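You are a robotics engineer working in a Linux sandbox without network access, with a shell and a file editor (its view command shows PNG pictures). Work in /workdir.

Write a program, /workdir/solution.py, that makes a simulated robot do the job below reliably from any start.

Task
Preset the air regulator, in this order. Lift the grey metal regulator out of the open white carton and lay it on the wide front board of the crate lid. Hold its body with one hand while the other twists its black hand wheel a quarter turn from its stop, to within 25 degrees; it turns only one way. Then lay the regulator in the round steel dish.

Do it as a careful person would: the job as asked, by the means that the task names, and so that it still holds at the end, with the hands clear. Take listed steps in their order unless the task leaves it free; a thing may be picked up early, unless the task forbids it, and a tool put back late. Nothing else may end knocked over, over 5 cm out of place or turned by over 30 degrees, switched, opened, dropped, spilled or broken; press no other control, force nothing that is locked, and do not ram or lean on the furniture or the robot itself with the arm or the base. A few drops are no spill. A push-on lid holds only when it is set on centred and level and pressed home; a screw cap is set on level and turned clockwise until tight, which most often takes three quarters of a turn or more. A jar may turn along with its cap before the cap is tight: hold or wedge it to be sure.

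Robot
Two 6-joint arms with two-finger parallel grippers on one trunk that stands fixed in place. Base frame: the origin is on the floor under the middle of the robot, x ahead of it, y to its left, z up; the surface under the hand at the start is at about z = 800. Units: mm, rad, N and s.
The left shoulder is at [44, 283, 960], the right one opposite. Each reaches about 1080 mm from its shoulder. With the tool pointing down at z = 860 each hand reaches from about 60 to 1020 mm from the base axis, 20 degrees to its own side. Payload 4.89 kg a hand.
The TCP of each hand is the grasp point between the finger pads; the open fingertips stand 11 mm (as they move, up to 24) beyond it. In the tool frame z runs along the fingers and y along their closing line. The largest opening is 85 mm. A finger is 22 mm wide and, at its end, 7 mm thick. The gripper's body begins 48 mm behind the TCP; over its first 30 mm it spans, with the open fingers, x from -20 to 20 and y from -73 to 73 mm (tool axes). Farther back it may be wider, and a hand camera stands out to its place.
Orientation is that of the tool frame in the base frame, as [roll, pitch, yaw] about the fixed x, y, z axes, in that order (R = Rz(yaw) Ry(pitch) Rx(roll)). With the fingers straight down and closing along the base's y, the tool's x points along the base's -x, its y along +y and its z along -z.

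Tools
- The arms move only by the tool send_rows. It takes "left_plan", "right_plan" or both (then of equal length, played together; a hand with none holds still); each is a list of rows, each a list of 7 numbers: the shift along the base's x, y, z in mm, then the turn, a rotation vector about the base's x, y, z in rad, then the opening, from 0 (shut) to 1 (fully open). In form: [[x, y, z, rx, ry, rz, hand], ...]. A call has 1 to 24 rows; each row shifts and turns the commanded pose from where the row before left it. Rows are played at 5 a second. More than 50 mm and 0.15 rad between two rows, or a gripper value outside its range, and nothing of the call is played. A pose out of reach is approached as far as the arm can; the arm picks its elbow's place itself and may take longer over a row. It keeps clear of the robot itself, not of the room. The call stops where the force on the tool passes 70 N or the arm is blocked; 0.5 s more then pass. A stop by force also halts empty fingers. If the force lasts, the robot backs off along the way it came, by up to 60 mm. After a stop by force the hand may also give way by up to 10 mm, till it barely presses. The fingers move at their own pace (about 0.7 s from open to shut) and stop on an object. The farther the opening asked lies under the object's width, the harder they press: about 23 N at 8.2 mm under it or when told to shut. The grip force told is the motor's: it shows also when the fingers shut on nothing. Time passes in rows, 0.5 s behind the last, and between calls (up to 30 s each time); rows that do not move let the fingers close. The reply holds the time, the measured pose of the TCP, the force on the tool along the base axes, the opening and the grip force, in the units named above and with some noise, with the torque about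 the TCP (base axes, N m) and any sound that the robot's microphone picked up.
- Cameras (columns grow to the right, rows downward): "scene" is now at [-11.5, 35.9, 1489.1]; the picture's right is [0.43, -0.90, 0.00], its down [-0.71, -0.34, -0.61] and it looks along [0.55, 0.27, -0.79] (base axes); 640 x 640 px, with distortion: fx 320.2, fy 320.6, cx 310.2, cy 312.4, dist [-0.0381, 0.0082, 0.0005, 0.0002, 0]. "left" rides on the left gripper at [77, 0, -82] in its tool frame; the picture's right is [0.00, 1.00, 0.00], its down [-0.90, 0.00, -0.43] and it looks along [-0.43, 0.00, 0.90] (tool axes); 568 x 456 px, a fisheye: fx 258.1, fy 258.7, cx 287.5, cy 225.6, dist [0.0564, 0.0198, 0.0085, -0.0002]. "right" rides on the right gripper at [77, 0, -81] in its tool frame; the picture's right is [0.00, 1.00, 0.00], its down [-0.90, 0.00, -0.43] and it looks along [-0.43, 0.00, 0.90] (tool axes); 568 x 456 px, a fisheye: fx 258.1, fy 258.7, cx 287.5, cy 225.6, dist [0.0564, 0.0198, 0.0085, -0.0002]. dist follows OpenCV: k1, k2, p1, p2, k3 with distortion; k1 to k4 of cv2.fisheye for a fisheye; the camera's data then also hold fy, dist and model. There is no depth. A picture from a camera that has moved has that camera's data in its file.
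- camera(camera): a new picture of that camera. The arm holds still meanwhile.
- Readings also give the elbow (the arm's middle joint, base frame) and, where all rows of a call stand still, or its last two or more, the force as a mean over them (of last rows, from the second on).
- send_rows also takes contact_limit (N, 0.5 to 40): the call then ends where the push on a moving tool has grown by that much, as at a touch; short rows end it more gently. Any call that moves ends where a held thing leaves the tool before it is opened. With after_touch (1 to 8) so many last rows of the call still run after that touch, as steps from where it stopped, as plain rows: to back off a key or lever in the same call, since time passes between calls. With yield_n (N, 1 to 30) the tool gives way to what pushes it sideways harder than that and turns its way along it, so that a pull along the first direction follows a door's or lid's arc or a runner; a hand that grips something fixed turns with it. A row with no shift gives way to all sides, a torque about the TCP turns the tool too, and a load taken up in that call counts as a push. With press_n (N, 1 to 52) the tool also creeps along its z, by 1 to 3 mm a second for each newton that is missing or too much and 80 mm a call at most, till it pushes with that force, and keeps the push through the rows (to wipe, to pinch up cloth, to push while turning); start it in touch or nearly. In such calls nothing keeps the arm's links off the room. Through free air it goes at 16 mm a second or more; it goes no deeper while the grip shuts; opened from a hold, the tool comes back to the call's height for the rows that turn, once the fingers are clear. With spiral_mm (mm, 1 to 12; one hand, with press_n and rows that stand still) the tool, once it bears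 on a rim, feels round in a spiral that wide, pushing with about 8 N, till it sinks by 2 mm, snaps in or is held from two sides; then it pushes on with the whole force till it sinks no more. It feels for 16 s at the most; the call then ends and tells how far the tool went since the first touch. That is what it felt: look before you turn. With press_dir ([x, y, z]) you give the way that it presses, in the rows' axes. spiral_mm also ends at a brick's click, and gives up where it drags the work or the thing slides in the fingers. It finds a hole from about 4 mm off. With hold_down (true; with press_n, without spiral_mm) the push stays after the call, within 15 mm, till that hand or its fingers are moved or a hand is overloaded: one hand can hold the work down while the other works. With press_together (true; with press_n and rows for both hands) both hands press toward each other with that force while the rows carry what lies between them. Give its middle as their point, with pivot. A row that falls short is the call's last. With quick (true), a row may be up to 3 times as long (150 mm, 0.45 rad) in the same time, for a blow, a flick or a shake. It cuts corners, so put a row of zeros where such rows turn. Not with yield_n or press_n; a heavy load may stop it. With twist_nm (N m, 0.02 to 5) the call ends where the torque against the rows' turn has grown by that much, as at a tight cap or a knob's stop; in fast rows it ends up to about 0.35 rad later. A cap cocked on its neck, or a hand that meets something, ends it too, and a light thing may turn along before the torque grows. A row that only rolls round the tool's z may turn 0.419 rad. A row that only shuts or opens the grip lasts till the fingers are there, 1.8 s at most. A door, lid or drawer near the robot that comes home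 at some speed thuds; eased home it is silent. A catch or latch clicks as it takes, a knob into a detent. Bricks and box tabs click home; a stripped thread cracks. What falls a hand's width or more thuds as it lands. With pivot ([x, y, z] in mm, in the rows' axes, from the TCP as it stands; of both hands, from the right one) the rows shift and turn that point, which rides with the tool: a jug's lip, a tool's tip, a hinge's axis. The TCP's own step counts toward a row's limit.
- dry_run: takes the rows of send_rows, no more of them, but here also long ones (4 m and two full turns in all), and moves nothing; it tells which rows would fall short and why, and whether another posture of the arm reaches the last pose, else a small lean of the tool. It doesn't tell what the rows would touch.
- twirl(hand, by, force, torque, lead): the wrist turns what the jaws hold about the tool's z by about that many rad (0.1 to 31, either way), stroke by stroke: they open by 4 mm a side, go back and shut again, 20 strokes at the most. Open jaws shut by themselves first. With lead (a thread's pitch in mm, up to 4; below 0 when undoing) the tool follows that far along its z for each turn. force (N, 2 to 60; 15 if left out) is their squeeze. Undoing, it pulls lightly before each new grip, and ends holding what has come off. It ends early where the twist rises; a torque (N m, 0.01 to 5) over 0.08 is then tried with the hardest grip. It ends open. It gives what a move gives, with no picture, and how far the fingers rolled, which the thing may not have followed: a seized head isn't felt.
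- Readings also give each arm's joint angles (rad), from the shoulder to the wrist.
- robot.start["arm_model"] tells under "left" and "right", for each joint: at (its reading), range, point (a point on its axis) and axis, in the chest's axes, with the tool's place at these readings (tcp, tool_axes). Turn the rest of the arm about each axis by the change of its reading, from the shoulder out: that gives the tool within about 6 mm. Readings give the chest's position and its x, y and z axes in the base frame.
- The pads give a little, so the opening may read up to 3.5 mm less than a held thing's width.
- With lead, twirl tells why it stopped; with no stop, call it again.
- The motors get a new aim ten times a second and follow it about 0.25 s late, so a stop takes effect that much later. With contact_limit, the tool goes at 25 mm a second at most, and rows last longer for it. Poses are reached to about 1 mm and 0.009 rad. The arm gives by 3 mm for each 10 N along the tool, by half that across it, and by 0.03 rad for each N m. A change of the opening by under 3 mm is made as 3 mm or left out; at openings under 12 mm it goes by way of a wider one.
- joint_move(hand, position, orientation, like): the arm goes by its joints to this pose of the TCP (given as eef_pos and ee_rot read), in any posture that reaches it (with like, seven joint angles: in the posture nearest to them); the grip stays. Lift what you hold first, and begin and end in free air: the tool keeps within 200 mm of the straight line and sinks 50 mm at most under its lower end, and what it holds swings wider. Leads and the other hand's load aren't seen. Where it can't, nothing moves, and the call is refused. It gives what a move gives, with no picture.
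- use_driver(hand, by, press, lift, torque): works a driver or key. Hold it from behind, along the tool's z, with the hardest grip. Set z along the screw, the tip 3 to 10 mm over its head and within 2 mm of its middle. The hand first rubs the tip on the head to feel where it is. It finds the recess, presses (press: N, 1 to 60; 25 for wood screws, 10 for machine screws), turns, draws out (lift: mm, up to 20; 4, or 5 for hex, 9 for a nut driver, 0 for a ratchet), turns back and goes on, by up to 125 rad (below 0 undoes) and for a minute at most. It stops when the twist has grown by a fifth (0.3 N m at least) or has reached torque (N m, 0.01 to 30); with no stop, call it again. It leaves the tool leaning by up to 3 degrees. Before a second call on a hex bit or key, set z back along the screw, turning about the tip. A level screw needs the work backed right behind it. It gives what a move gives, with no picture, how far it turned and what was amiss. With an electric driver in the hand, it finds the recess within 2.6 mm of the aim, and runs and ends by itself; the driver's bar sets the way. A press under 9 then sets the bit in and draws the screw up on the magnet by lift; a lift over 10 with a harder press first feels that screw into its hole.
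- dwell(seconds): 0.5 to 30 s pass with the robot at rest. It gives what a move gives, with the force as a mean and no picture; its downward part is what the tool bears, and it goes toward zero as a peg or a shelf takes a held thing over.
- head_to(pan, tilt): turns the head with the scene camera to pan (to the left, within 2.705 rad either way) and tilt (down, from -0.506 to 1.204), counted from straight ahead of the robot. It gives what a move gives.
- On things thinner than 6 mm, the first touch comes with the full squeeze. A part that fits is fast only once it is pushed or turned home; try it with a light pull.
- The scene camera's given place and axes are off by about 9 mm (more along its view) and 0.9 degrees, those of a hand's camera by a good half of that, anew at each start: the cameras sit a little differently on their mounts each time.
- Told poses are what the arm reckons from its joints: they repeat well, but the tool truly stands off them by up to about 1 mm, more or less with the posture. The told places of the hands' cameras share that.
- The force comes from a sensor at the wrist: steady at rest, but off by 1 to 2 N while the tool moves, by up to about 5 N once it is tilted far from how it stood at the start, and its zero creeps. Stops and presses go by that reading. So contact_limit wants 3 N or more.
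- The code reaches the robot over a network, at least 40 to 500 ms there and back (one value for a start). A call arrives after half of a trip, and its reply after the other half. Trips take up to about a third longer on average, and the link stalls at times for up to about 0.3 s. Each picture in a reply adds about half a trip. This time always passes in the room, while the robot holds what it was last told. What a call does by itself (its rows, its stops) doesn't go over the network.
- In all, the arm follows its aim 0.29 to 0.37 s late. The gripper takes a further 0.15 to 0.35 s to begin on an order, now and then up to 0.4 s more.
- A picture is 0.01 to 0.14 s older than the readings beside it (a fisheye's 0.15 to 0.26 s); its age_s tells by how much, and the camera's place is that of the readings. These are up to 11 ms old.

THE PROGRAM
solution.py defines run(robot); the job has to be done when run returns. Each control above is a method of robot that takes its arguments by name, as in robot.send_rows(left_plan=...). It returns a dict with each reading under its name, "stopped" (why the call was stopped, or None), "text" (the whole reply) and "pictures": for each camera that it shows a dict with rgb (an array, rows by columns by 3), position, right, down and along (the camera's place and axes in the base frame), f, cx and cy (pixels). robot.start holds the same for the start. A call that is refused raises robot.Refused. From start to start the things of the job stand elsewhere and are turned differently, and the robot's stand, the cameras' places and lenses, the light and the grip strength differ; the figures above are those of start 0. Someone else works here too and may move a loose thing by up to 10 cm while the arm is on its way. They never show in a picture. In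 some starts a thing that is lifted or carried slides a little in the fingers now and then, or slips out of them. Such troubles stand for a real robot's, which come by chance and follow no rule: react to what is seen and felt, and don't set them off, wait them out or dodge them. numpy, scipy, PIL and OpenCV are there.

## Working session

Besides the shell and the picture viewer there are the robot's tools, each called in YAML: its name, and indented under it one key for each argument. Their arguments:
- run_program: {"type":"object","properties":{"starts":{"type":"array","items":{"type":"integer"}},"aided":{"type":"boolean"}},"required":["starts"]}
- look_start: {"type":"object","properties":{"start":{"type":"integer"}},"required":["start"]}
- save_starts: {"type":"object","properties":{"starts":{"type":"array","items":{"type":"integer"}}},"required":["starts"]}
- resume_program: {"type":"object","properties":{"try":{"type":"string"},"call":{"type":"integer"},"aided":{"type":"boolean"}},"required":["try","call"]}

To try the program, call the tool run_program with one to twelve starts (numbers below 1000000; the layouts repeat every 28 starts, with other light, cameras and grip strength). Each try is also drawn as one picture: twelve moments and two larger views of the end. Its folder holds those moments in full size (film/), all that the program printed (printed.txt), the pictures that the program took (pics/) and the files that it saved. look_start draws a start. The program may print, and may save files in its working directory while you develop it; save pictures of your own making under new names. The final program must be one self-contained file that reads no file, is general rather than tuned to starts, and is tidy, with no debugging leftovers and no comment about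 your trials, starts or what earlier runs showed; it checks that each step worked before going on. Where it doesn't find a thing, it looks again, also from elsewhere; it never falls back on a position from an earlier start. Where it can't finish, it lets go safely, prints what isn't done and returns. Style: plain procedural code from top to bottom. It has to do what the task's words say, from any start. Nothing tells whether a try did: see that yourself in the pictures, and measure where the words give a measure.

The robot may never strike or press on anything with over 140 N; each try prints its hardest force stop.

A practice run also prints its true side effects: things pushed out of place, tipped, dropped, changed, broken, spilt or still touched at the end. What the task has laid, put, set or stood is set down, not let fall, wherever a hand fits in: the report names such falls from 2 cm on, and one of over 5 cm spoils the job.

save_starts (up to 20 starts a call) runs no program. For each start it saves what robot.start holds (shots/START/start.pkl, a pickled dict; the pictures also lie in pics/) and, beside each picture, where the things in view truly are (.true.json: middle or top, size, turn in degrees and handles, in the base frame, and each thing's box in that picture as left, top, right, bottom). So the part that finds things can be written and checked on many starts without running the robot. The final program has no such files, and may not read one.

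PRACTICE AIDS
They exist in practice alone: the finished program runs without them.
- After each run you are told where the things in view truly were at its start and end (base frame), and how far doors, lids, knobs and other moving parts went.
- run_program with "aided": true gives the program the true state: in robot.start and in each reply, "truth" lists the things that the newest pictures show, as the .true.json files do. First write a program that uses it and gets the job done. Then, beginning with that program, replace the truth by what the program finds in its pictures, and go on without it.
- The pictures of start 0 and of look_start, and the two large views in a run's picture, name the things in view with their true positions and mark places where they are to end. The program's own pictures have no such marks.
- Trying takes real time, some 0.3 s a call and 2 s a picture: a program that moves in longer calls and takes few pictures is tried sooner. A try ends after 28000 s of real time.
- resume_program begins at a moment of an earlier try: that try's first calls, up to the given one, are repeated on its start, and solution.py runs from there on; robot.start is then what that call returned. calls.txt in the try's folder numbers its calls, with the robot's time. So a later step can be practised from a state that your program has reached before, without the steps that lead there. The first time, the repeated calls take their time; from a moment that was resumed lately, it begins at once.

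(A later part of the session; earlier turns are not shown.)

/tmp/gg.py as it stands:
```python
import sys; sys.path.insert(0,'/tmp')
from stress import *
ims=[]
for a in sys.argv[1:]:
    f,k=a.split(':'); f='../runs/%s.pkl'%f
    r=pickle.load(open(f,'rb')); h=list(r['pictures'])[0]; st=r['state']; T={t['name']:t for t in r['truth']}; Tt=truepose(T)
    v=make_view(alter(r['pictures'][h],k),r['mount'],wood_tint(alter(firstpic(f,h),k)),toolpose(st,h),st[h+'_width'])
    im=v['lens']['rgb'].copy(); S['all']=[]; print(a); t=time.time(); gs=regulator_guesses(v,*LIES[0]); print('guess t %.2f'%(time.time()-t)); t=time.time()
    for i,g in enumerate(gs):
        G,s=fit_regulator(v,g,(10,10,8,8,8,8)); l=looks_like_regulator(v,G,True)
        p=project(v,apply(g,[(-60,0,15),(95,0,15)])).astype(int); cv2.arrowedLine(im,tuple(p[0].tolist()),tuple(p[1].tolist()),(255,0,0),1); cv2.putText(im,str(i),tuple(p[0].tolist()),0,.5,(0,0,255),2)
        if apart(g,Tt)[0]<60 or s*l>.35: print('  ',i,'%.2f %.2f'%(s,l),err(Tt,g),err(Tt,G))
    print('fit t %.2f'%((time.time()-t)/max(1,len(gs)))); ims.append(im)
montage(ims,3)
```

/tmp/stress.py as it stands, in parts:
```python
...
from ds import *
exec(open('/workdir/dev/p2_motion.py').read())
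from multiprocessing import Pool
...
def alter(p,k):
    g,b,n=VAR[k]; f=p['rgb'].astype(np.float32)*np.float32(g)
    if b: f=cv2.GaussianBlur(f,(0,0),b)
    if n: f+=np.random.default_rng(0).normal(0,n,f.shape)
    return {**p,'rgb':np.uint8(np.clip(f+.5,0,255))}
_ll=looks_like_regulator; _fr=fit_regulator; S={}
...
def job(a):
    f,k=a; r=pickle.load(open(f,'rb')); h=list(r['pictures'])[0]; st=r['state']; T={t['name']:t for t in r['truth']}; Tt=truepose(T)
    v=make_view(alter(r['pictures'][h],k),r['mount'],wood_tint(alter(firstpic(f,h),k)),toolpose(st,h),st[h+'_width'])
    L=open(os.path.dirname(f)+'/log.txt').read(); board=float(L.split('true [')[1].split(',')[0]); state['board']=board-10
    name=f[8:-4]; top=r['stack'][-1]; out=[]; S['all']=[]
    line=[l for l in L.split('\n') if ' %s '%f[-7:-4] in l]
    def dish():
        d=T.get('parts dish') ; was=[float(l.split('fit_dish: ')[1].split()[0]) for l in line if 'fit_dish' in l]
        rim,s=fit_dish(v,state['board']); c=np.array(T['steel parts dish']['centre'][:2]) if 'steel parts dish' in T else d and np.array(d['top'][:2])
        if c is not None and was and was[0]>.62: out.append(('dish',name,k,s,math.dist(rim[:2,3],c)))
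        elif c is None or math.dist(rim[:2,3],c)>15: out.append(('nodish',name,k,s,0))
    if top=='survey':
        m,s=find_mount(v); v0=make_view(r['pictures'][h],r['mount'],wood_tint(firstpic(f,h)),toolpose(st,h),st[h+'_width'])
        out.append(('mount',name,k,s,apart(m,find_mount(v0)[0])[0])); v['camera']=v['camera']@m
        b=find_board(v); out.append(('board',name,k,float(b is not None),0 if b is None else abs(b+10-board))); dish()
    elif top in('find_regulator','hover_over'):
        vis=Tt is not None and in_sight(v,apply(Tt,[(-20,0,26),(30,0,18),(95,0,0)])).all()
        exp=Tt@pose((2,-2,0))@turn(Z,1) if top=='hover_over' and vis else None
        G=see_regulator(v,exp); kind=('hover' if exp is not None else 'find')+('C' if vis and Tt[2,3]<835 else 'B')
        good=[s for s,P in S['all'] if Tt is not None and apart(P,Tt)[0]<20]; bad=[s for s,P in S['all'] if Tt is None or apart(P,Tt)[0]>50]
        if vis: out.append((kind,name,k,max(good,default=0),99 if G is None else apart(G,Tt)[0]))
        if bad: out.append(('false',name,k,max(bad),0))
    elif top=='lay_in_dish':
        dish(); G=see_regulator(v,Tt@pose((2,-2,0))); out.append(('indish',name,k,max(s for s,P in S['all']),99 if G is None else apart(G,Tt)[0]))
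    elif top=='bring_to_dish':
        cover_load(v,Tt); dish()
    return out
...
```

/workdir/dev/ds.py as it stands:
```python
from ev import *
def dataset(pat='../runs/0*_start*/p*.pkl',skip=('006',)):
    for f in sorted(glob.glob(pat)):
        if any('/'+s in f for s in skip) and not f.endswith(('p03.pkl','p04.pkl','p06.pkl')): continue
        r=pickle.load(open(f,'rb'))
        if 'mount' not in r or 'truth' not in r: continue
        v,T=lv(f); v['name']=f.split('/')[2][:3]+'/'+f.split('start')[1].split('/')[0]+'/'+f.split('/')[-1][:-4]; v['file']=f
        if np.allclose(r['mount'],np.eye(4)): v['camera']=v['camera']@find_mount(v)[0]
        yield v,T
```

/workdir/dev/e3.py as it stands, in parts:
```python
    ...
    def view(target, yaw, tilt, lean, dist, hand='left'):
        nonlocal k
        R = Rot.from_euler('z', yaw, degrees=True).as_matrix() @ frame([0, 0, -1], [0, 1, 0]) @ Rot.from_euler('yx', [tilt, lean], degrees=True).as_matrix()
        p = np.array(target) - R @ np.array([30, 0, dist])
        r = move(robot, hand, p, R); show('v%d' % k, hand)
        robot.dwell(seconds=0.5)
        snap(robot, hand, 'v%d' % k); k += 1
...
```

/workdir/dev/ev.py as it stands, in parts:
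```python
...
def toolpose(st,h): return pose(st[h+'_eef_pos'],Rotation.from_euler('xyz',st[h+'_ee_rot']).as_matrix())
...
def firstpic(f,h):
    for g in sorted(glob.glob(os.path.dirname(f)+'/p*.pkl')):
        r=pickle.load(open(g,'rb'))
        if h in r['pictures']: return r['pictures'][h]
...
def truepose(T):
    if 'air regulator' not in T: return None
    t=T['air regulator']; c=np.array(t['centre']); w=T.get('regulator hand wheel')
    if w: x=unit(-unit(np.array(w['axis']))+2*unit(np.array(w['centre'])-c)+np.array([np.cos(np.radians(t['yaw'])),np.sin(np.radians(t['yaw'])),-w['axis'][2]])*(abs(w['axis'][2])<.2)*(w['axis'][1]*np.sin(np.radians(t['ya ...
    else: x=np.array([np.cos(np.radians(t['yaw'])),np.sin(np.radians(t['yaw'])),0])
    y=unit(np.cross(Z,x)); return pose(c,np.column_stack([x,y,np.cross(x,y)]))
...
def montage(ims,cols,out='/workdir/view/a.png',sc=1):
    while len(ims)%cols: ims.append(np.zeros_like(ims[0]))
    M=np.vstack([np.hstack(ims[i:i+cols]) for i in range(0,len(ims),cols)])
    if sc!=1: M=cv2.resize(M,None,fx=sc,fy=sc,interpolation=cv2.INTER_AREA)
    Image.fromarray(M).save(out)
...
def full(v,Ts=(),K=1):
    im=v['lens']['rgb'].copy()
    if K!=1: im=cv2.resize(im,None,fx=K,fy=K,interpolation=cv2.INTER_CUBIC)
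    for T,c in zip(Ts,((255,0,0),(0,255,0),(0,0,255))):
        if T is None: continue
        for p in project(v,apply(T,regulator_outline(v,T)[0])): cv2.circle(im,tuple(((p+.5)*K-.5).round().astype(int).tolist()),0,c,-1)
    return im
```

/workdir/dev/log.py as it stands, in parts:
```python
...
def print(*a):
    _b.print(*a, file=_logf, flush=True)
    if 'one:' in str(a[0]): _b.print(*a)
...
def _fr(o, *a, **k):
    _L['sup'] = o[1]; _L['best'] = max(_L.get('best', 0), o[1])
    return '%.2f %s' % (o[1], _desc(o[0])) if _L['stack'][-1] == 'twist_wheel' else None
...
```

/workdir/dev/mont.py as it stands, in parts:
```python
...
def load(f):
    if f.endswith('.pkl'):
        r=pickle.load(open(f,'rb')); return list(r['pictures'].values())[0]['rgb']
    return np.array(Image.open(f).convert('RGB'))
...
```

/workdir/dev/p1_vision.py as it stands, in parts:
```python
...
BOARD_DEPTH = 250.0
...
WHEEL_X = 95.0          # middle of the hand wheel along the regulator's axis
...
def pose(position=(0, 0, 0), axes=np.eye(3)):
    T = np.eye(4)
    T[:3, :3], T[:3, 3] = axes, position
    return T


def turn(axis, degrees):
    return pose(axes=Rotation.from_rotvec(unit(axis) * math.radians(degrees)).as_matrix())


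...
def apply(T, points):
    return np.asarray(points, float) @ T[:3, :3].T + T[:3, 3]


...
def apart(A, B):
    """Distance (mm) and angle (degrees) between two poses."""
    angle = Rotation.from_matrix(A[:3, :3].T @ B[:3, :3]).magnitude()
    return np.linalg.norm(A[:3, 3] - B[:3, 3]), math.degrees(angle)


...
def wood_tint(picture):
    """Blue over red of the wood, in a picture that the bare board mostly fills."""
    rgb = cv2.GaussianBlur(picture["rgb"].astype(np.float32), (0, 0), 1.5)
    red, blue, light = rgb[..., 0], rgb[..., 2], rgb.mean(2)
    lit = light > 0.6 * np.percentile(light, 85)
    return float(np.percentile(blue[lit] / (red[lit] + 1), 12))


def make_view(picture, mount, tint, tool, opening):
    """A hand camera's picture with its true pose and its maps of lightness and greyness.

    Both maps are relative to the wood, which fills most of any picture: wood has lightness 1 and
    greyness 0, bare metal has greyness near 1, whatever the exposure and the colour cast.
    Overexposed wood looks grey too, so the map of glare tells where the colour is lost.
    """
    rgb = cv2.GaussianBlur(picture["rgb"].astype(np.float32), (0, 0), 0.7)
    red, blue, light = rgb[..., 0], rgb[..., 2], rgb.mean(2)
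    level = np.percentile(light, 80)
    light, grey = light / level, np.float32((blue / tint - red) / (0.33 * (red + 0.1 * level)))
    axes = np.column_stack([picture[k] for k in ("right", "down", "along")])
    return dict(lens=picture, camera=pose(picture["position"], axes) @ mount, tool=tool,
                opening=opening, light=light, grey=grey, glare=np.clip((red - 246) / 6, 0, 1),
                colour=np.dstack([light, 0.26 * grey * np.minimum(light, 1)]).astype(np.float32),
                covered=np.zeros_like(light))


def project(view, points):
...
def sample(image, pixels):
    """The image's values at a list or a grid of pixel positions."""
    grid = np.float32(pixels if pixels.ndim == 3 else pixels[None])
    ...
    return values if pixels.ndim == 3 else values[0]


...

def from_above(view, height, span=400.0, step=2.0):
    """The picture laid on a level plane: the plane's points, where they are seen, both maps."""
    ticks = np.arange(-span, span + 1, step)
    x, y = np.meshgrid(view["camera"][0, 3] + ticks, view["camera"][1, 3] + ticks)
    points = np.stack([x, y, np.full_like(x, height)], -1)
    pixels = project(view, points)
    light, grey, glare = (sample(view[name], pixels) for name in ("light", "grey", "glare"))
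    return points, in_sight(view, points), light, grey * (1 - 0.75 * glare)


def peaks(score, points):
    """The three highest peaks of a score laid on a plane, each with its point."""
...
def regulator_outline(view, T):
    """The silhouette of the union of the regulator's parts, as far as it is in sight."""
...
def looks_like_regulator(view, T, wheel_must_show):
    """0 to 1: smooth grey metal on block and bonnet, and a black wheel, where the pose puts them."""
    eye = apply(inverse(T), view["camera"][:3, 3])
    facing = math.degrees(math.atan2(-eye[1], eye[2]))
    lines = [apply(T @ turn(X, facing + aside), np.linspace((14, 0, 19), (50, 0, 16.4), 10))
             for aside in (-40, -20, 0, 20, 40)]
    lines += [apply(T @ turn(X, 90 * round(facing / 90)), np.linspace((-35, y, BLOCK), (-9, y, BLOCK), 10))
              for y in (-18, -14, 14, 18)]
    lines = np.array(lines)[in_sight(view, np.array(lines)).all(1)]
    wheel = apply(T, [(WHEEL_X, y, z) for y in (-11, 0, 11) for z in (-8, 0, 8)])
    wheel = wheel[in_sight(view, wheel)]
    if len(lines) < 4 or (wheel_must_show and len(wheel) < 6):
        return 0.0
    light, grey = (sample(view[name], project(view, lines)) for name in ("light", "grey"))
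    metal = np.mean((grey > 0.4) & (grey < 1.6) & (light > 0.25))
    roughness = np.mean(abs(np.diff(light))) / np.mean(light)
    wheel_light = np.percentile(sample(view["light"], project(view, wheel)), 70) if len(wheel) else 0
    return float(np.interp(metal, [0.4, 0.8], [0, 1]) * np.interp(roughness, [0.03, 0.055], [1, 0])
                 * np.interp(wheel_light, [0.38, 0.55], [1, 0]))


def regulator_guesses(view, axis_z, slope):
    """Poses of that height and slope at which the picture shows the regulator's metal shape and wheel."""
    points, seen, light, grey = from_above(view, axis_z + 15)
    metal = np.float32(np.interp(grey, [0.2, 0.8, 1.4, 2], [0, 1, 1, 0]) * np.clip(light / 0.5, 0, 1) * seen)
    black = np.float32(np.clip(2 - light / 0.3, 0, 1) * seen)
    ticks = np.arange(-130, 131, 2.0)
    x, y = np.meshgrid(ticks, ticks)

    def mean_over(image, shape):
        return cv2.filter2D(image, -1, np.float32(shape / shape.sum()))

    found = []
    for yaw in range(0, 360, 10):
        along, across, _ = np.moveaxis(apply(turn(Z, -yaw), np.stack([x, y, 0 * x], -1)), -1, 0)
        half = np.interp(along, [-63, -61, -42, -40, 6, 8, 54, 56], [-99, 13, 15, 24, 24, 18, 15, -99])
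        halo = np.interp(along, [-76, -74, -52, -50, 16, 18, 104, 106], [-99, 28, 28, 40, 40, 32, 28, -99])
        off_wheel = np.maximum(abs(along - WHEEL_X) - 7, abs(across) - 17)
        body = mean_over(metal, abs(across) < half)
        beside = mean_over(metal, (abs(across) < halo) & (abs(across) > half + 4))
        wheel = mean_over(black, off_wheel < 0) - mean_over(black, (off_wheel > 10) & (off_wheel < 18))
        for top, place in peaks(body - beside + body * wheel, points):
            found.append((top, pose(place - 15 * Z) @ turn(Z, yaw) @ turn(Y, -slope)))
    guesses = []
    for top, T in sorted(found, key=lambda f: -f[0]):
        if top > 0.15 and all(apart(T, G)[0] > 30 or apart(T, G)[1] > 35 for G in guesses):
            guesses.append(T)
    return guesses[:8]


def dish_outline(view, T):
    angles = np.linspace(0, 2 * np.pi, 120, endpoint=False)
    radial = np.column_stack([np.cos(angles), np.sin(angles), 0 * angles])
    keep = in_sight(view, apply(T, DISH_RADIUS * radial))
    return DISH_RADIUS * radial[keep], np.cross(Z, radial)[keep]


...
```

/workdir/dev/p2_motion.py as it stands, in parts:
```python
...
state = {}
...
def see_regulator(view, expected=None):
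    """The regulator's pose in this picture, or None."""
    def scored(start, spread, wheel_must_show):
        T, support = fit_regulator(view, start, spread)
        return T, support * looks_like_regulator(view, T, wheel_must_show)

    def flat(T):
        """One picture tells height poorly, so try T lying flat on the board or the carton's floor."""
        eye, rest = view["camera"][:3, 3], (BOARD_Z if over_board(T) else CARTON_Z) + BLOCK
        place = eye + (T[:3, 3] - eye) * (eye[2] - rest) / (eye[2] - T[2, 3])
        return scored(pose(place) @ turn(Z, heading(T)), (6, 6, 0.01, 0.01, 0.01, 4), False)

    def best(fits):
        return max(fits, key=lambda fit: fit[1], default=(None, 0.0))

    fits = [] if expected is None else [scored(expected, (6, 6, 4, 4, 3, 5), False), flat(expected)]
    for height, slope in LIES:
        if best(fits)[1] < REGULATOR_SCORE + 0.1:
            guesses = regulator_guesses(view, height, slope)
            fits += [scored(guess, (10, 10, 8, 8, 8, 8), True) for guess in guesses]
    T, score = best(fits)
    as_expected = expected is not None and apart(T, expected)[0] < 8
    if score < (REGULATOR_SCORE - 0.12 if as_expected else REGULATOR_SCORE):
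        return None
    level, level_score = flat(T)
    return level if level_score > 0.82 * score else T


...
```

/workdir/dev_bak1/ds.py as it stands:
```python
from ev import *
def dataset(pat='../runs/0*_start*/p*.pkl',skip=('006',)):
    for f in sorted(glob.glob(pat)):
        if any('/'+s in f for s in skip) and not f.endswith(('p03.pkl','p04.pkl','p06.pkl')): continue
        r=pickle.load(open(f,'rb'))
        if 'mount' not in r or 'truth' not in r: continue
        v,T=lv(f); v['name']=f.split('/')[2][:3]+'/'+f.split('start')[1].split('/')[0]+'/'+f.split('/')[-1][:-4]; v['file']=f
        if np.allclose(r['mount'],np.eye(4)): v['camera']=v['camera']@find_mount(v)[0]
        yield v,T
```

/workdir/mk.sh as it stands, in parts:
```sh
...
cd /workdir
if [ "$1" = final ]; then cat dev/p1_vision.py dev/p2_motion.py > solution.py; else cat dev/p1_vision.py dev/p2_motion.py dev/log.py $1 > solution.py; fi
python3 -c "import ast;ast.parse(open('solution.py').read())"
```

View /workdir/view/a.png

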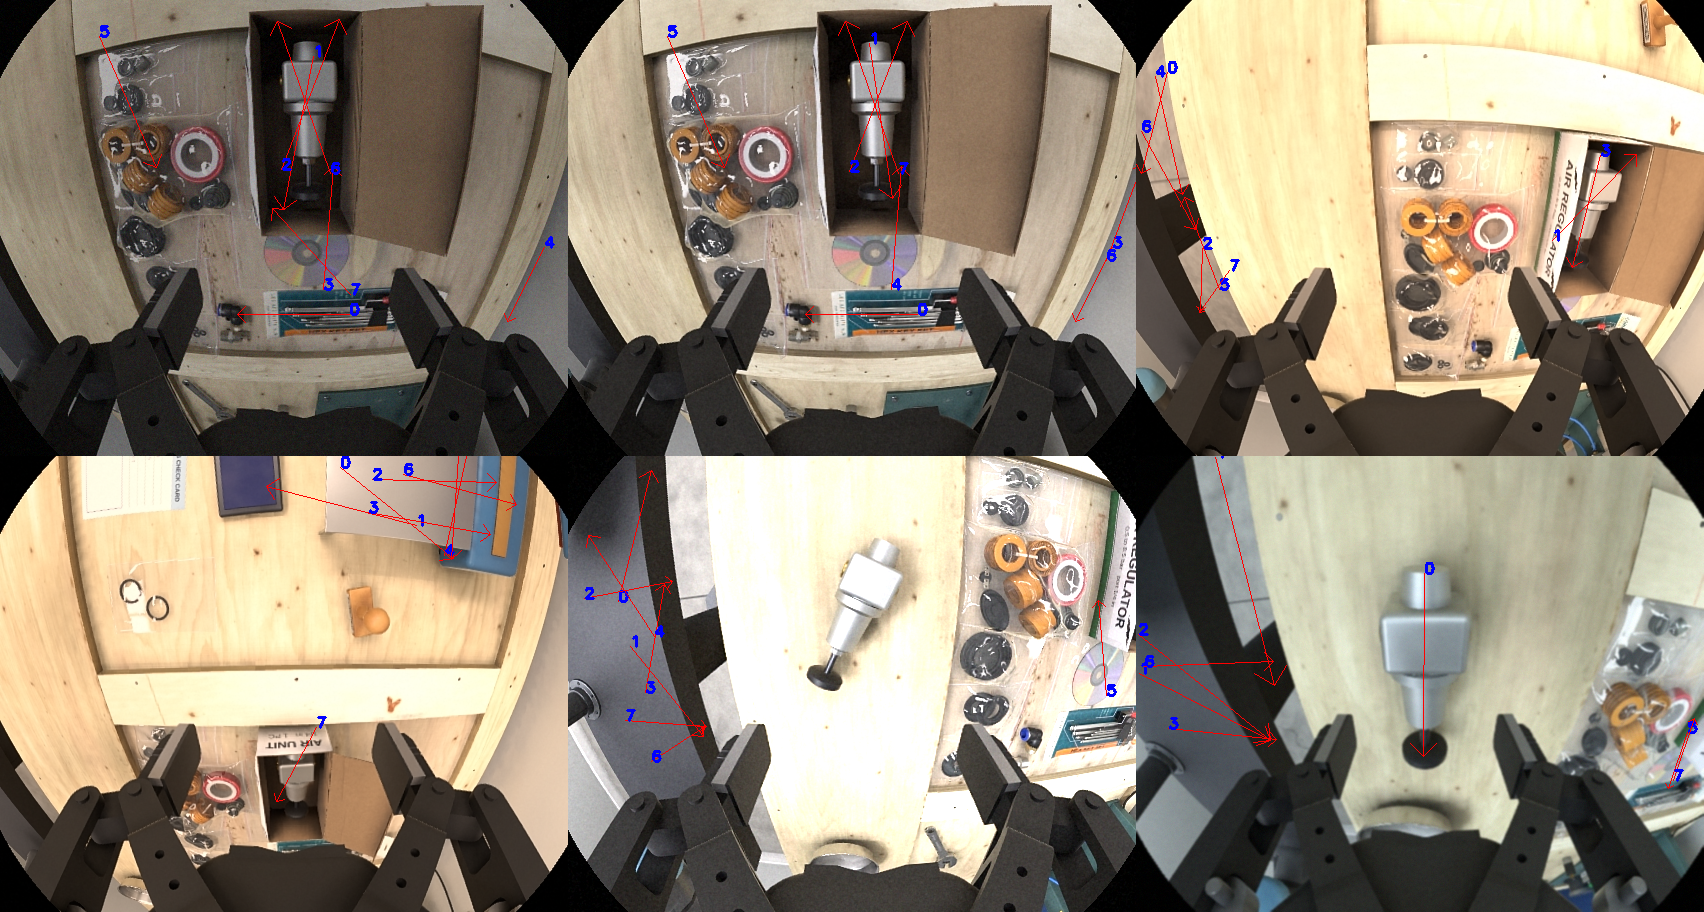

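```bash
cd /workdir/dev && python3 - <<'EOF'
p='p1_vision.py'; s=open(p).read()
def rep(a,b):
    global s
    assert s.count(a)==1,a
    s=s.replace(a,b)
old=s[s.index("def regulator_guesses("):s.index("def dish_outline(")]
new='''def regulator_guesses(view, board, axis_z, slope):
    """Poses of that height and slope at which the picture shows the regulator's metal shape.

    They are ranked twice: with the black wheel, and without it, as it hardly shows in the carton.
    """
    points, seen, light, grey = from_above(view, axis_z + 15)
    seen &= points[..., 0] > board - BOARD_DEPTH / 2 - 10
    metal = np.float32(np.interp(grey, [0.2, 0.8, 1.4, 2], [0, 1, 1, 0]) * np.clip(light / 0.5, 0, 1) * seen)
    black = np.float32(np.clip(2 - light / 0.3, 0, 1) * seen)
    ticks = np.arange(-130, 131, 2.0)
    x, y = np.meshgrid(ticks, ticks)

    def mean_over(image, shape):
        return cv2.filter2D(image, -1, np.float32(shape / shape.sum()))

    with_wheel, without_wheel = [], []
    for yaw in range(0, 360, 10):
        along, across, _ = np.moveaxis(apply(turn(Z, -yaw), np.stack([x, y, 0 * x], -1)), -1, 0)
        half = np.interp(along, [-63, -61, -42, -40, 6, 8, 54, 56], [-99, 13, 15, 24, 24, 18, 15, -99])
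        halo = np.interp(along, [-76, -74, -52, -50, 16, 18, 104, 106], [-99, 28, 28, 40, 40, 32, 28, -99])
        off_wheel = np.maximum(abs(along - WHEEL_X) - 7, abs(across) - 17)
        body = mean_over(metal, abs(across) < half)
        beside = mean_over(metal, (abs(across) < halo) & (abs(across) > half + 4))
        wheel = mean_over(black, off_wheel < 0) - mean_over(black, (off_wheel > 10) & (off_wheel < 18))
        for found, score in ((with_wheel, body - beside + body * wheel), (without_wheel, body - beside)):
            for top, place in peaks(score, points):
                found.append((top, pose(place - 15 * Z) @ turn(Z, yaw) @ turn(Y, -slope)))
    return best_distinct(with_wheel, 8) + best_distinct(without_wheel, 4)


def best_distinct(found, count):
    """Of pairs of a score and a pose, the best poses that differ from one another."""
    poses = []
    for score, T in sorted(found, key=lambda pair: -pair[0]):
        if score > 0.15 and all(apart(T, P)[0] > 30 or apart(T, P)[1] > 35 for P in poses):
            poses.append(T)
        if len(poses) == count:
            break
    return poses


'''
rep(old,new)
open(p,'w').write(s)
p='p2_motion.py'; s=open(p).read()
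rep("regulator_guesses(view, height, slope)",'regulator_guesses(view, state["board"], height, slope)')
open(p,'w').write(s)
p='/tmp/stress.py'; s=open(p).read()
rep("    name=f[8:-4]; top=r['stack'][-1]; out=[]; S['all']=[]\n","    name=f[8:-4]; top=r['stack'][-1]; out=[]; S['all']=[]\n    if len(sys.argv)>3 and top not in sys.argv[3]: return []\n")
open(p,'w').write(s)
EOF
sed -i 's/regulator_guesses(v,\*LIES\[0\])/regulator_guesses(v,float(open(os.path.dirname(f)+"\/log.txt").read().split("true [")[1].split(",")[0])-10,*LIES[0])/' /tmp/gg.py
export OMP_NUM_THREADS=1 OPENBLAS_NUM_THREADS=1; time python3 /tmp/stress.py '01[78]_start*/p*.pkl' none,bright,warm,cool,dark,blur find_regulator > /tmp/stress.txt 2>&1; cat /tmp/stress.txt
```

```text
Still running in the background as job /tmp/bash_jobs.1000/545fb403239a (pid 6767).
```

```bash
cat /tmp/stress.txt; python3 - <<'EOF'
import pickle
R=pickle.load(open('/tmp/stress.pkl','rb'))
for r in R:
    if (r[0][:4]=='find' and r[4]>5) or (r[0]=='false' and r[3]>.44): print(r)
EOF
```

```text
false  none    n 87 max 0.40 018_start1243/p06
false  bright  n 78 max 0.61 017_start43/p16
false  warm    n 78 max 0.62 017_start43/p16
false  cool    n 78 max 0.36 017_start31/p06
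false  dark    n 87 max 0.47 018_start1243/p05
false  blur    n 87 max 0.52 017_start38/p09
findB  none    n 55 min 0.62 p10 0.68 med 0.79 | err med 1.0 p90 1.8 max 2.1 miss 0 | 017_start43/p16
findB  bright  n 55 min 0.00 p10 0.69 med 0.80 | err med 1.0 p90 1.8 max 2.1 miss 2 | 017_start38/p10
findB  warm    n 55 min 0.59 p10 0.70 med 0.80 | err med 1.0 p90 1.8 max 2.2 miss 0 | 017_start43/p16
findB  cool    n 55 min 0.09 p10 0.67 med 0.79 | err med 1.1 p90 1.8 max 2.0 miss 2 | 018_start339/p08
findB  dark    n 55 min 0.61 p10 0.70 med 0.80 | err med 1.0 p90 1.8 max 2.2 miss 0 | 017_start43/p10
findB  blur    n 55 min 0.54 p10 0.65 med 0.72 | err med 1.0 p90 1.7 max 6.9 miss 0 | 017_start43/p10
findC  none    n 25 min 0.00 p10 0.29 med 0.79 | err med 1.0 p90 60.4 max 2.6 miss 3 | 018_start1243/p05
findC  bright  n 21 min 0.72 p10 0.78 med 0.79 | err med 0.9 p90 1.9 max 2.6 miss 0 | 017_start31/p03
findC  warm    n 21 min 0.71 p10 0.76 med 0.79 | err med 0.9 p90 1.9 max 2.5 miss 0 | 017_start31/p03
findC  cool    n 21 min 0.72 p10 0.76 med 0.80 | err med 0.9 p90 1.8 max 2.6 miss 0 | 017_start31/p03
findC  dark    n 25 min 0.00 p10 0.28 med 0.79 | err med 1.0 p90 60.4 max 2.6 miss 3 | 018_start1243/p05
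findC  blur    n 25 min 0.00 p10 0.48 med 0.78 | err med 1.1 p90 60.4 max 2.6 miss 3 | 018_start1243/p05
('findB', '017_start35/p09', 'blur', 0.7850642800331116, np.float64(6.883223630298044))
('false', '017_start38/p09', 'blur', 0.5155699485969769, 0)
('findB', '017_start38/p10', 'bright', 0, 99)
('findB', '017_start43/p16', 'bright', 0.5736897587776184, np.float64(447.41466245384737))
('false', '017_start43/p16', 'bright', 0.6141390800476074, 0)
('findB', '017_start43/p16', 'warm', 0.5884445905685425, np.float64(447.8236961903961))
('false', '017_start43/p16', 'warm', 0.6196337938308716, 0)
('findC', '018_start1243/p05', 'none', 0, 99)
('findC', '018_start1243/p05', 'dark', 0, 99)
('false', '018_start1243/p05', 'dark', 0.4658569292892544, 0)
('findC', '018_start1243/p05', 'blur', 0, 99)
('findC', '018_start1243/p06', 'none', 0.0, 99)
('findC', '018_start1243/p06', 'dark', 0.0, 99)
('findC', '018_start1243/p06', 'blur', 0.3368744662294833, 99)
('findC', '018_start1243/p07', 'none', 0, 99)
('findC', '018_start1243/p07', 'dark', 0, 99)
('findC', '018_start1243/p07', 'blur', 0, 99)
('findB', '018_start339/p08', 'cool', 0.09318540493647248, 99)
('findB', '018_start904/p06', 'bright', 0, 99)
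('findB', '018_start904/p06', 'cool', 0.44373274842898053, 99)
```

```bash
cd /workdir/dev && cat > /tmp/fp.py <<'EOF'
import sys; sys.path.insert(0,'/tmp')
from stress import *
ims=[]
for a in sys.argv[1:]:
    f,k=a.split(':'); f='../runs/%s.pkl'%f
    r=pickle.load(open(f,'rb')); h=list(r['pictures'])[0]; st=r['state']; T={t['name']:t for t in r['truth']}; Tt=truepose(T)
    v=make_view(alter(r['pictures'][h],k),r['mount'],wood_tint(alter(firstpic(f,h),k)),toolpose(st,h),st[h+'_width'])
    state['board']=float(open(os.path.dirname(f)+"/log.txt").read().split("true [")[1].split(",")[0])-10
    S['all']=[]; G=see_regulator(v); bad=max([x for x in S['all'] if Tt is None or apart(x[1],Tt)[0]>50],key=lambda x:x[0]); good=max([x for x in S['all'] if Tt is not None and apart(x[1],Tt)[0]<20],key=lambda x:x[0],default=(0,None))
    print(a,'bad %.2f'%bad[0],bad[1][:3,3],len(regulator_outline(v,bad[1])[0]),'good %.2f'%good[0],'cam',v['camera'][:3,3],'truth support/look',[round(q,2) for q in (_fr(v,Tt,(6,6,4,4,3,5))[1],_ll(v,Tt,True))] if Tt is not None else None)
    ims.append(full(v,(bad[1],good[1])))
montage(ims,3)
EOF
python3 /tmp/fp.py 017_start43/p16:bright 017_start38/p09:blur 018_start1243/p05:dark 018_start339/p08:cool 018_start904/p06:bright 018_start1243/p06:none
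```

```text
Traceback (most recent call last):
  File "/tmp/fp.py", line 10, in <module>
    print(a,'bad %.2f'%bad[0],bad[1][:3,3],len(regulator_outline(v,bad[1])[0]),'good %.2f'%good[0],'cam',v['camera'][:3,3],'truth support/look',[round(q,2) for q in (_fr(v,Tt,(6,6,4,4,3,5))[1],_ll(v,Tt,True))] if Tt is not None else None)
                                                                                                                                                                      ^^^
NameError: name '_fr' is not defined
```

View /workdir/view/a.png

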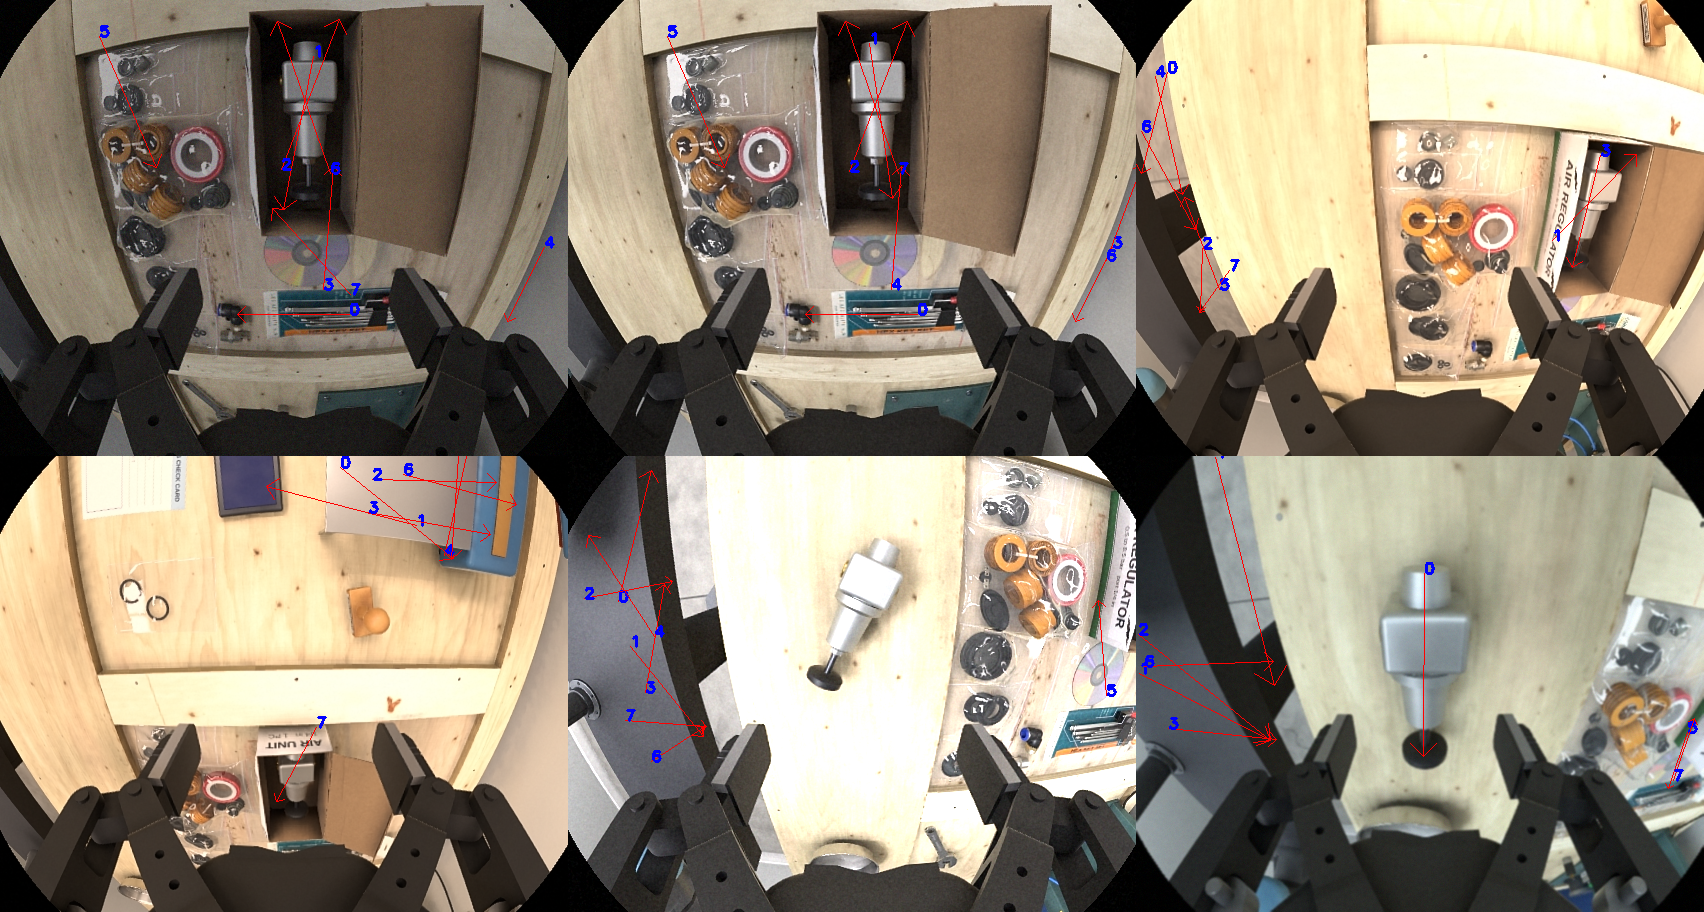

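```bash
cd /workdir/dev && sed -i 's/^from stress import \*/from stress import *\nfrom stress import _fr,_ll/' /tmp/fp.py && python3 /tmp/fp.py 017_start43/p16:bright 017_start38/p09:blur 018_start1243/p05:dark 018_start339/p08:cool 018_start904/p06:bright 018_start1243/p06:none
```

```text
017_start43/p16:bright bad 0.61 [798.4 -50.6 873.2] 110 good 0.57 cam [ 406.6  208.2 1113.7] truth support/look [0.73, 1.0]
017_start38/p09:blur bad 0.52 [829.6 -33.3 845.8] 111 good 0.61 cam [ 447.6  181.6 1109.4] truth support/look [0.54, 1.0]
018_start1243/p05:dark bad 0.47 [809.3 517.5 891.8] 100 good 0.00 cam [ 923.7  440.4 1116.4] truth support/look [0.68, 1.0]
018_start339/p08:cool bad 0.28 [381.6  20.7 854.7] 155 good 0.09 cam [ 506.3  130.6 1103.2] truth support/look [0.86, 0.11]
018_start904/p06:bright bad 0.28 [801.8 -37.3 866. ] 188 good 0.00 cam [ 460.5  134.  1121.1] truth support/look [0.85, 1.0]
018_start1243/p06:none bad 0.40 [380.2  21.9 849.4] 146 good 0.00 cam [ 725.6  239.1 1117.4] truth support/look [0.71, 1.0]
```

View /workdir/view/a.png

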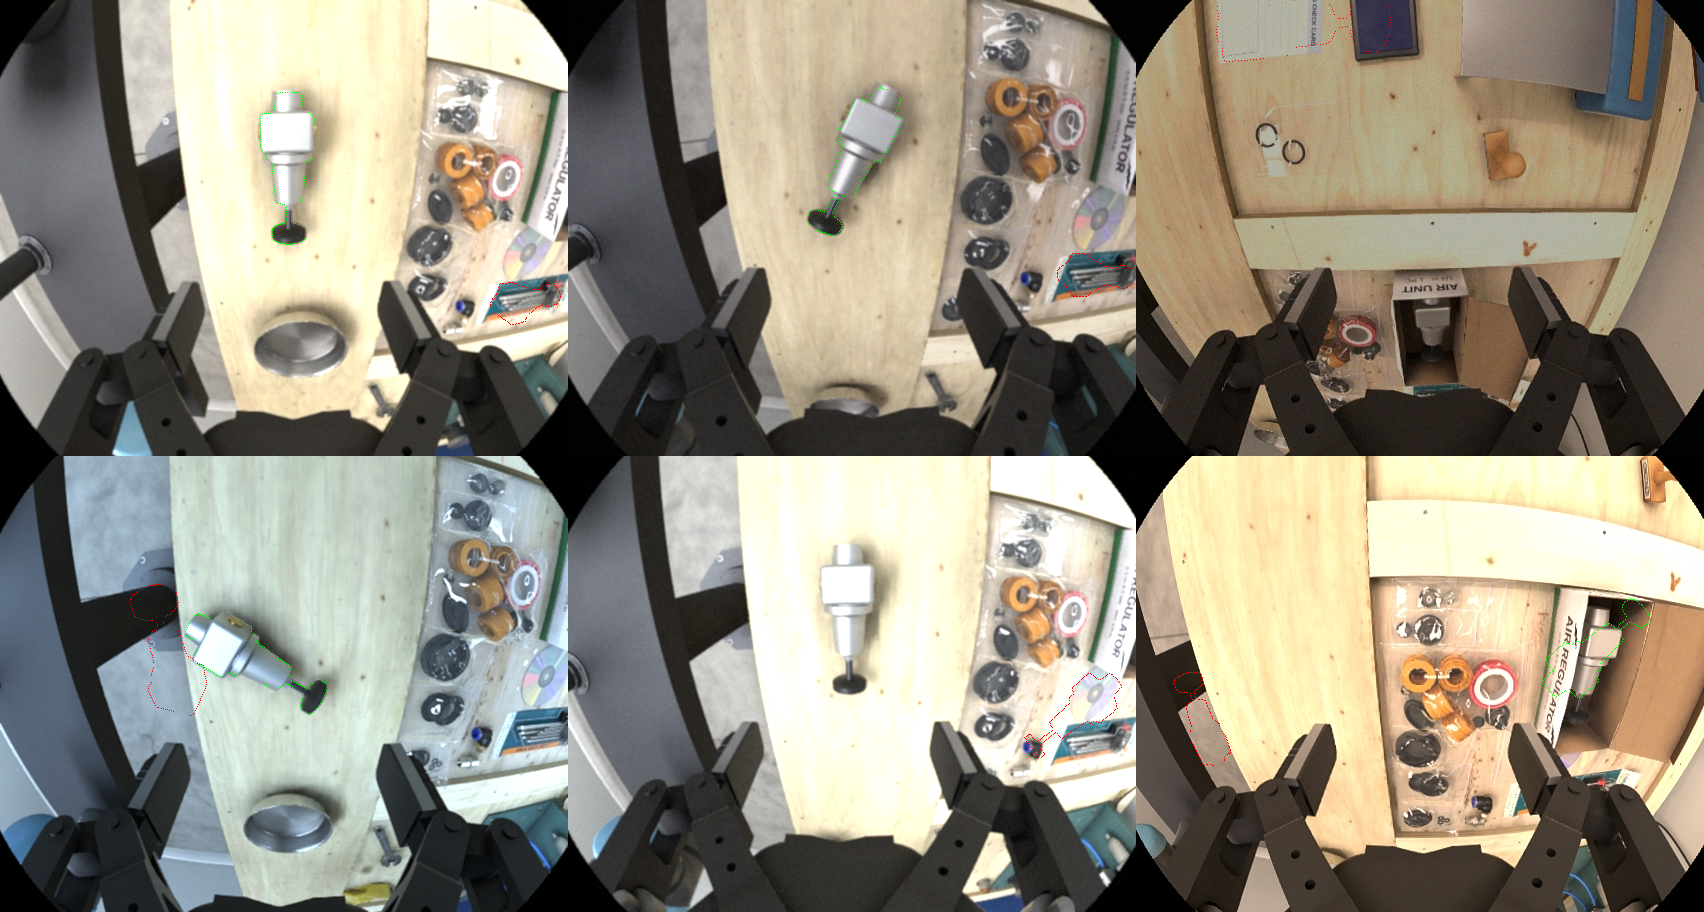

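```bash
cd /workdir/dev && python3 - <<'EOF'
p='p1_vision.py'; s=open(p).read()
def rep(a,b):
    global s
    assert s.count(a)==1,a
    s=s.replace(a,b)
rep("glare=np.clip((red - 246) / 6, 0, 1),","glare=np.clip((rgb.max(2) - 246) / 6, 0, 1),")
rep('''    light, grey = (sample(view[name], project(view, lines)) for name in ("light", "grey"))
    metal = np.mean((grey > 0.4) & (grey < 1.6) & (light > 0.25))
''','''    light, grey, glare = (sample(view[name], project(view, lines)) for name in ("light", "grey", "glare"))
    metal = np.mean((grey > 0.4) & (grey < 1.6) & (light > 0.25) | (glare > 0.5))
''')
rep('''    points, seen, light, grey = from_above(view, axis_z + 15)
    seen &= points[..., 0] > board - BOARD_DEPTH / 2 - 10
''','''    points, seen, light, grey = from_above(view, axis_z + 15, span=400)
    seen &= points[..., 0] > board - BOARD_DEPTH / 2 - 10
    near = np.linalg.norm(points[..., :2] - view["camera"][:2, 3], axis=-1) < 300
''')
rep("for top, place in peaks(score, points):\n                found","for top, place in peaks(score * near, points):\n                found")
rep("def from_above(view, height, span=400.0, step=2.0):","def from_above(view, height, span):")
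rep("ticks = np.arange(-span, span + 1, step)","ticks = np.arange(-span, span + 1, 2.0)")
rep('''"""The picture laid on a level plane: the plane's points, where they are seen, both maps."""''','''"""The picture laid on a level plane in 2 mm steps: its points, which are seen, both maps."""''')
open(p,'w').write(s)
EOF
export OMP_NUM_THREADS=1 OPENBLAS_NUM_THREADS=1; (python3 /tmp/stress.py '01[78]_start*/p*.pkl' none,bright,cool,blur > /tmp/stress.txt 2>&1;  cp /tmp/stress.pkl /tmp/stress1.pkl; python3 /tmp/stress.py '01[134]_start*/p*.pkl' none find_regulator,hover_over,lay_in_dish,bring_to_dish > /tmp/stress2.txt 2>&1)
```

```text
Still running in the background as job /tmp/bash_jobs.1000/851d9521f7f2 (pid 7001).
```

```bash
grep -vE "^(board|mount)" /tmp/stress.txt | cut -c1-125; echo; cat /tmp/stress2.txt; python3 - <<'EOF'
import pickle
for f in ('/tmp/stress1.pkl','/tmp/stress.pkl'):
  for r in pickle.load(open(f,'rb')):
    if (r[0][:4] in('find','hove','indi') and r[4]>8 and '1243' not in r[1]) or (r[0] in('false','nodish') and r[3]>.46) or (r[0]=='dish' and r[3]<.62): print(r[0],r[1],r[2],'%.2f %.1f'%r[3:])
EOF
```

```text
dish   none    n 75 min 0.65 p10 0.86 med 0.93 | err med 0.7 p90 1.3 max 3.9 miss 0 | 018_start791/p02
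dish   bright  n 74 min 0.46 p10 0.79 med 0.93 | err med 0.7 p90 1.3 max 3.6 miss 0 | 018_start226/p11
dish   cool    n 74 min 0.64 p10 0.83 med 0.93 | err med 0.7 p90 1.3 max 3.9 miss 0 | 018_start791/p02
dish   blur    n 75 min 0.61 p10 0.82 med 0.89 | err med 0.9 p90 1.5 max 4.3 miss 0 | 018_start791/p02
false  none    n 87 max 0.37 018_start1243/p04
false  bright  n 78 max 0.36 017_start43/p10
false  cool    n 78 max 0.36 017_start43/p10
false  blur    n 92 max 0.39 018_start1243/p05
findB  none    n 55 min 0.62 p10 0.68 med 0.79 | err med 1.0 p90 1.8 max 2.1 miss 0 | 017_start43/p16
findB  bright  n 55 min 0.63 p10 0.71 med 0.80 | err med 1.0 p90 1.8 max 2.1 miss 0 | 017_start43/p10
findB  cool    n 55 min 0.62 p10 0.70 med 0.79 | err med 1.0 p90 1.8 max 2.1 miss 0 | 017_start43/p10
findB  blur    n 55 min 0.54 p10 0.65 med 0.72 | err med 1.0 p90 1.7 max 6.9 miss 0 | 017_start43/p10
findC  none    n 25 min 0.00 p10 0.72 med 0.79 | err med 1.0 p90 2.3 max 2.6 miss 2 | 018_start1243/p05
findC  bright  n 21 min 0.34 p10 0.75 med 0.79 | err med 1.0 p90 1.9 max 2.6 miss 1 | 018_start452/p03
findC  cool    n 21 min 0.30 p10 0.74 med 0.80 | err med 1.0 p90 1.9 max 2.6 miss 1 | 018_start452/p03
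findC  blur    n 25 min 0.00 p10 0.69 med 0.78 | err med 1.1 p90 2.3 max 2.6 miss 2 | 018_start1243/p05
hoverB none    n 50 min 0.61 p10 0.66 med 0.71 | err med 0.9 p90 1.7 max 2.1 miss 0 | 017_start43/p14
hoverB bright  n 50 min 0.62 p10 0.66 med 0.72 | err med 1.0 p90 1.7 max 2.0 miss 0 | 017_start43/p14
hoverB cool    n 50 min 0.62 p10 0.65 med 0.72 | err med 1.0 p90 1.8 max 5.4 miss 0 | 018_start452/p07
hoverB blur    n 50 min 0.60 p10 0.62 med 0.67 | err med 1.0 p90 1.9 max 5.4 miss 0 | 017_start43/p11
hoverC none    n 21 min 0.66 p10 0.69 med 0.78 | err med 0.7 p90 2.0 max 2.3 miss 0 | 018_start791/p04
hoverC bright  n 21 min 0.68 p10 0.71 med 0.79 | err med 0.7 p90 2.0 max 2.2 miss 0 | 018_start791/p04
hoverC cool    n 21 min 0.67 p10 0.70 med 0.80 | err med 0.7 p90 2.0 max 2.3 miss 0 | 018_start791/p04
hoverC blur    n 21 min 0.64 p10 0.66 med 0.73 | err med 0.8 p90 2.0 max 2.5 miss 0 | 018_start791/p04
indish none    n 21 min 0.73 p10 0.76 med 0.84 | err med 1.4 p90 4.4 max 4.8 miss 0 | 017_start32/p12
indish bright  n 21 min 0.75 p10 0.78 med 0.85 | err med 1.5 p90 3.9 max 4.6 miss 0 | 017_start38/p19
indish cool    n 21 min 0.69 p10 0.78 med 0.84 | err med 1.2 p90 4.1 max 4.9 miss 0 | 017_start38/p19
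indish blur    n 21 min 0.69 p10 0.73 med 0.79 | err med 1.3 p90 5.7 max 5.8 miss 0 | 017_start32/p12
nodish none    n 11 max 0.46 018_start339/p01
nodish bright  n 10 max 0.41 018_start339/p01
nodish cool    n 10 max 0.46 018_start339/p01
nodish blur    n 11 max 0.43 018_start339/p01

dish   none    n 41 min 0.77 p10 0.83 med 0.95 | err med 0.7 p90 1.5 max 2.3 miss 0 | 013_start9/p20
false  none    n144 max 0.46 014_start29/p24
findB  none    n 99 min 0.00 p10 0.67 med 0.78 | err med 1.2 p90 3.5 max 10.1 miss 2 | 013_start11/p08
findC  none    n 34 min 0.70 p10 0.76 med 0.80 | err med 1.2 p90 2.5 max 3.5 miss 0 | 014_start31/p03
hoverB none    n 80 min 0.62 p10 0.65 med 0.72 | err med 1.0 p90 1.9 max 4.3 miss 0 | 013_start10/p13
hoverC none    n 34 min 0.30 p10 0.67 med 0.77 | err med 1.2 p90 2.2 max 2.6 miss 1 | 013_start10/p08
indish none    n 20 min 0.71 p10 0.79 med 0.83 | err med 2.3 p90 4.7 max 5.5 miss 0 | 011_start17/p21
nodish none    n  1 max 0.24 013_start18/p11
dish 018_start1017/p11 bright 0.49 0.7
dish 018_start226/p11 bright 0.46 0.2
nodish 018_start339/p01 none 0.46 0.0
findC 018_start452/p03 bright 0.34 99.0
findC 018_start452/p03 cool 0.30 99.0
dish 018_start791/p02 blur 0.61 4.3
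hoverC 013_start10/p08 none 0.30 99.0
findB 013_start11/p05 none 0.45 99.0
findB 013_start11/p07 none 0.67 10.1
findB 013_start11/p08 none 0.00 99.0
```

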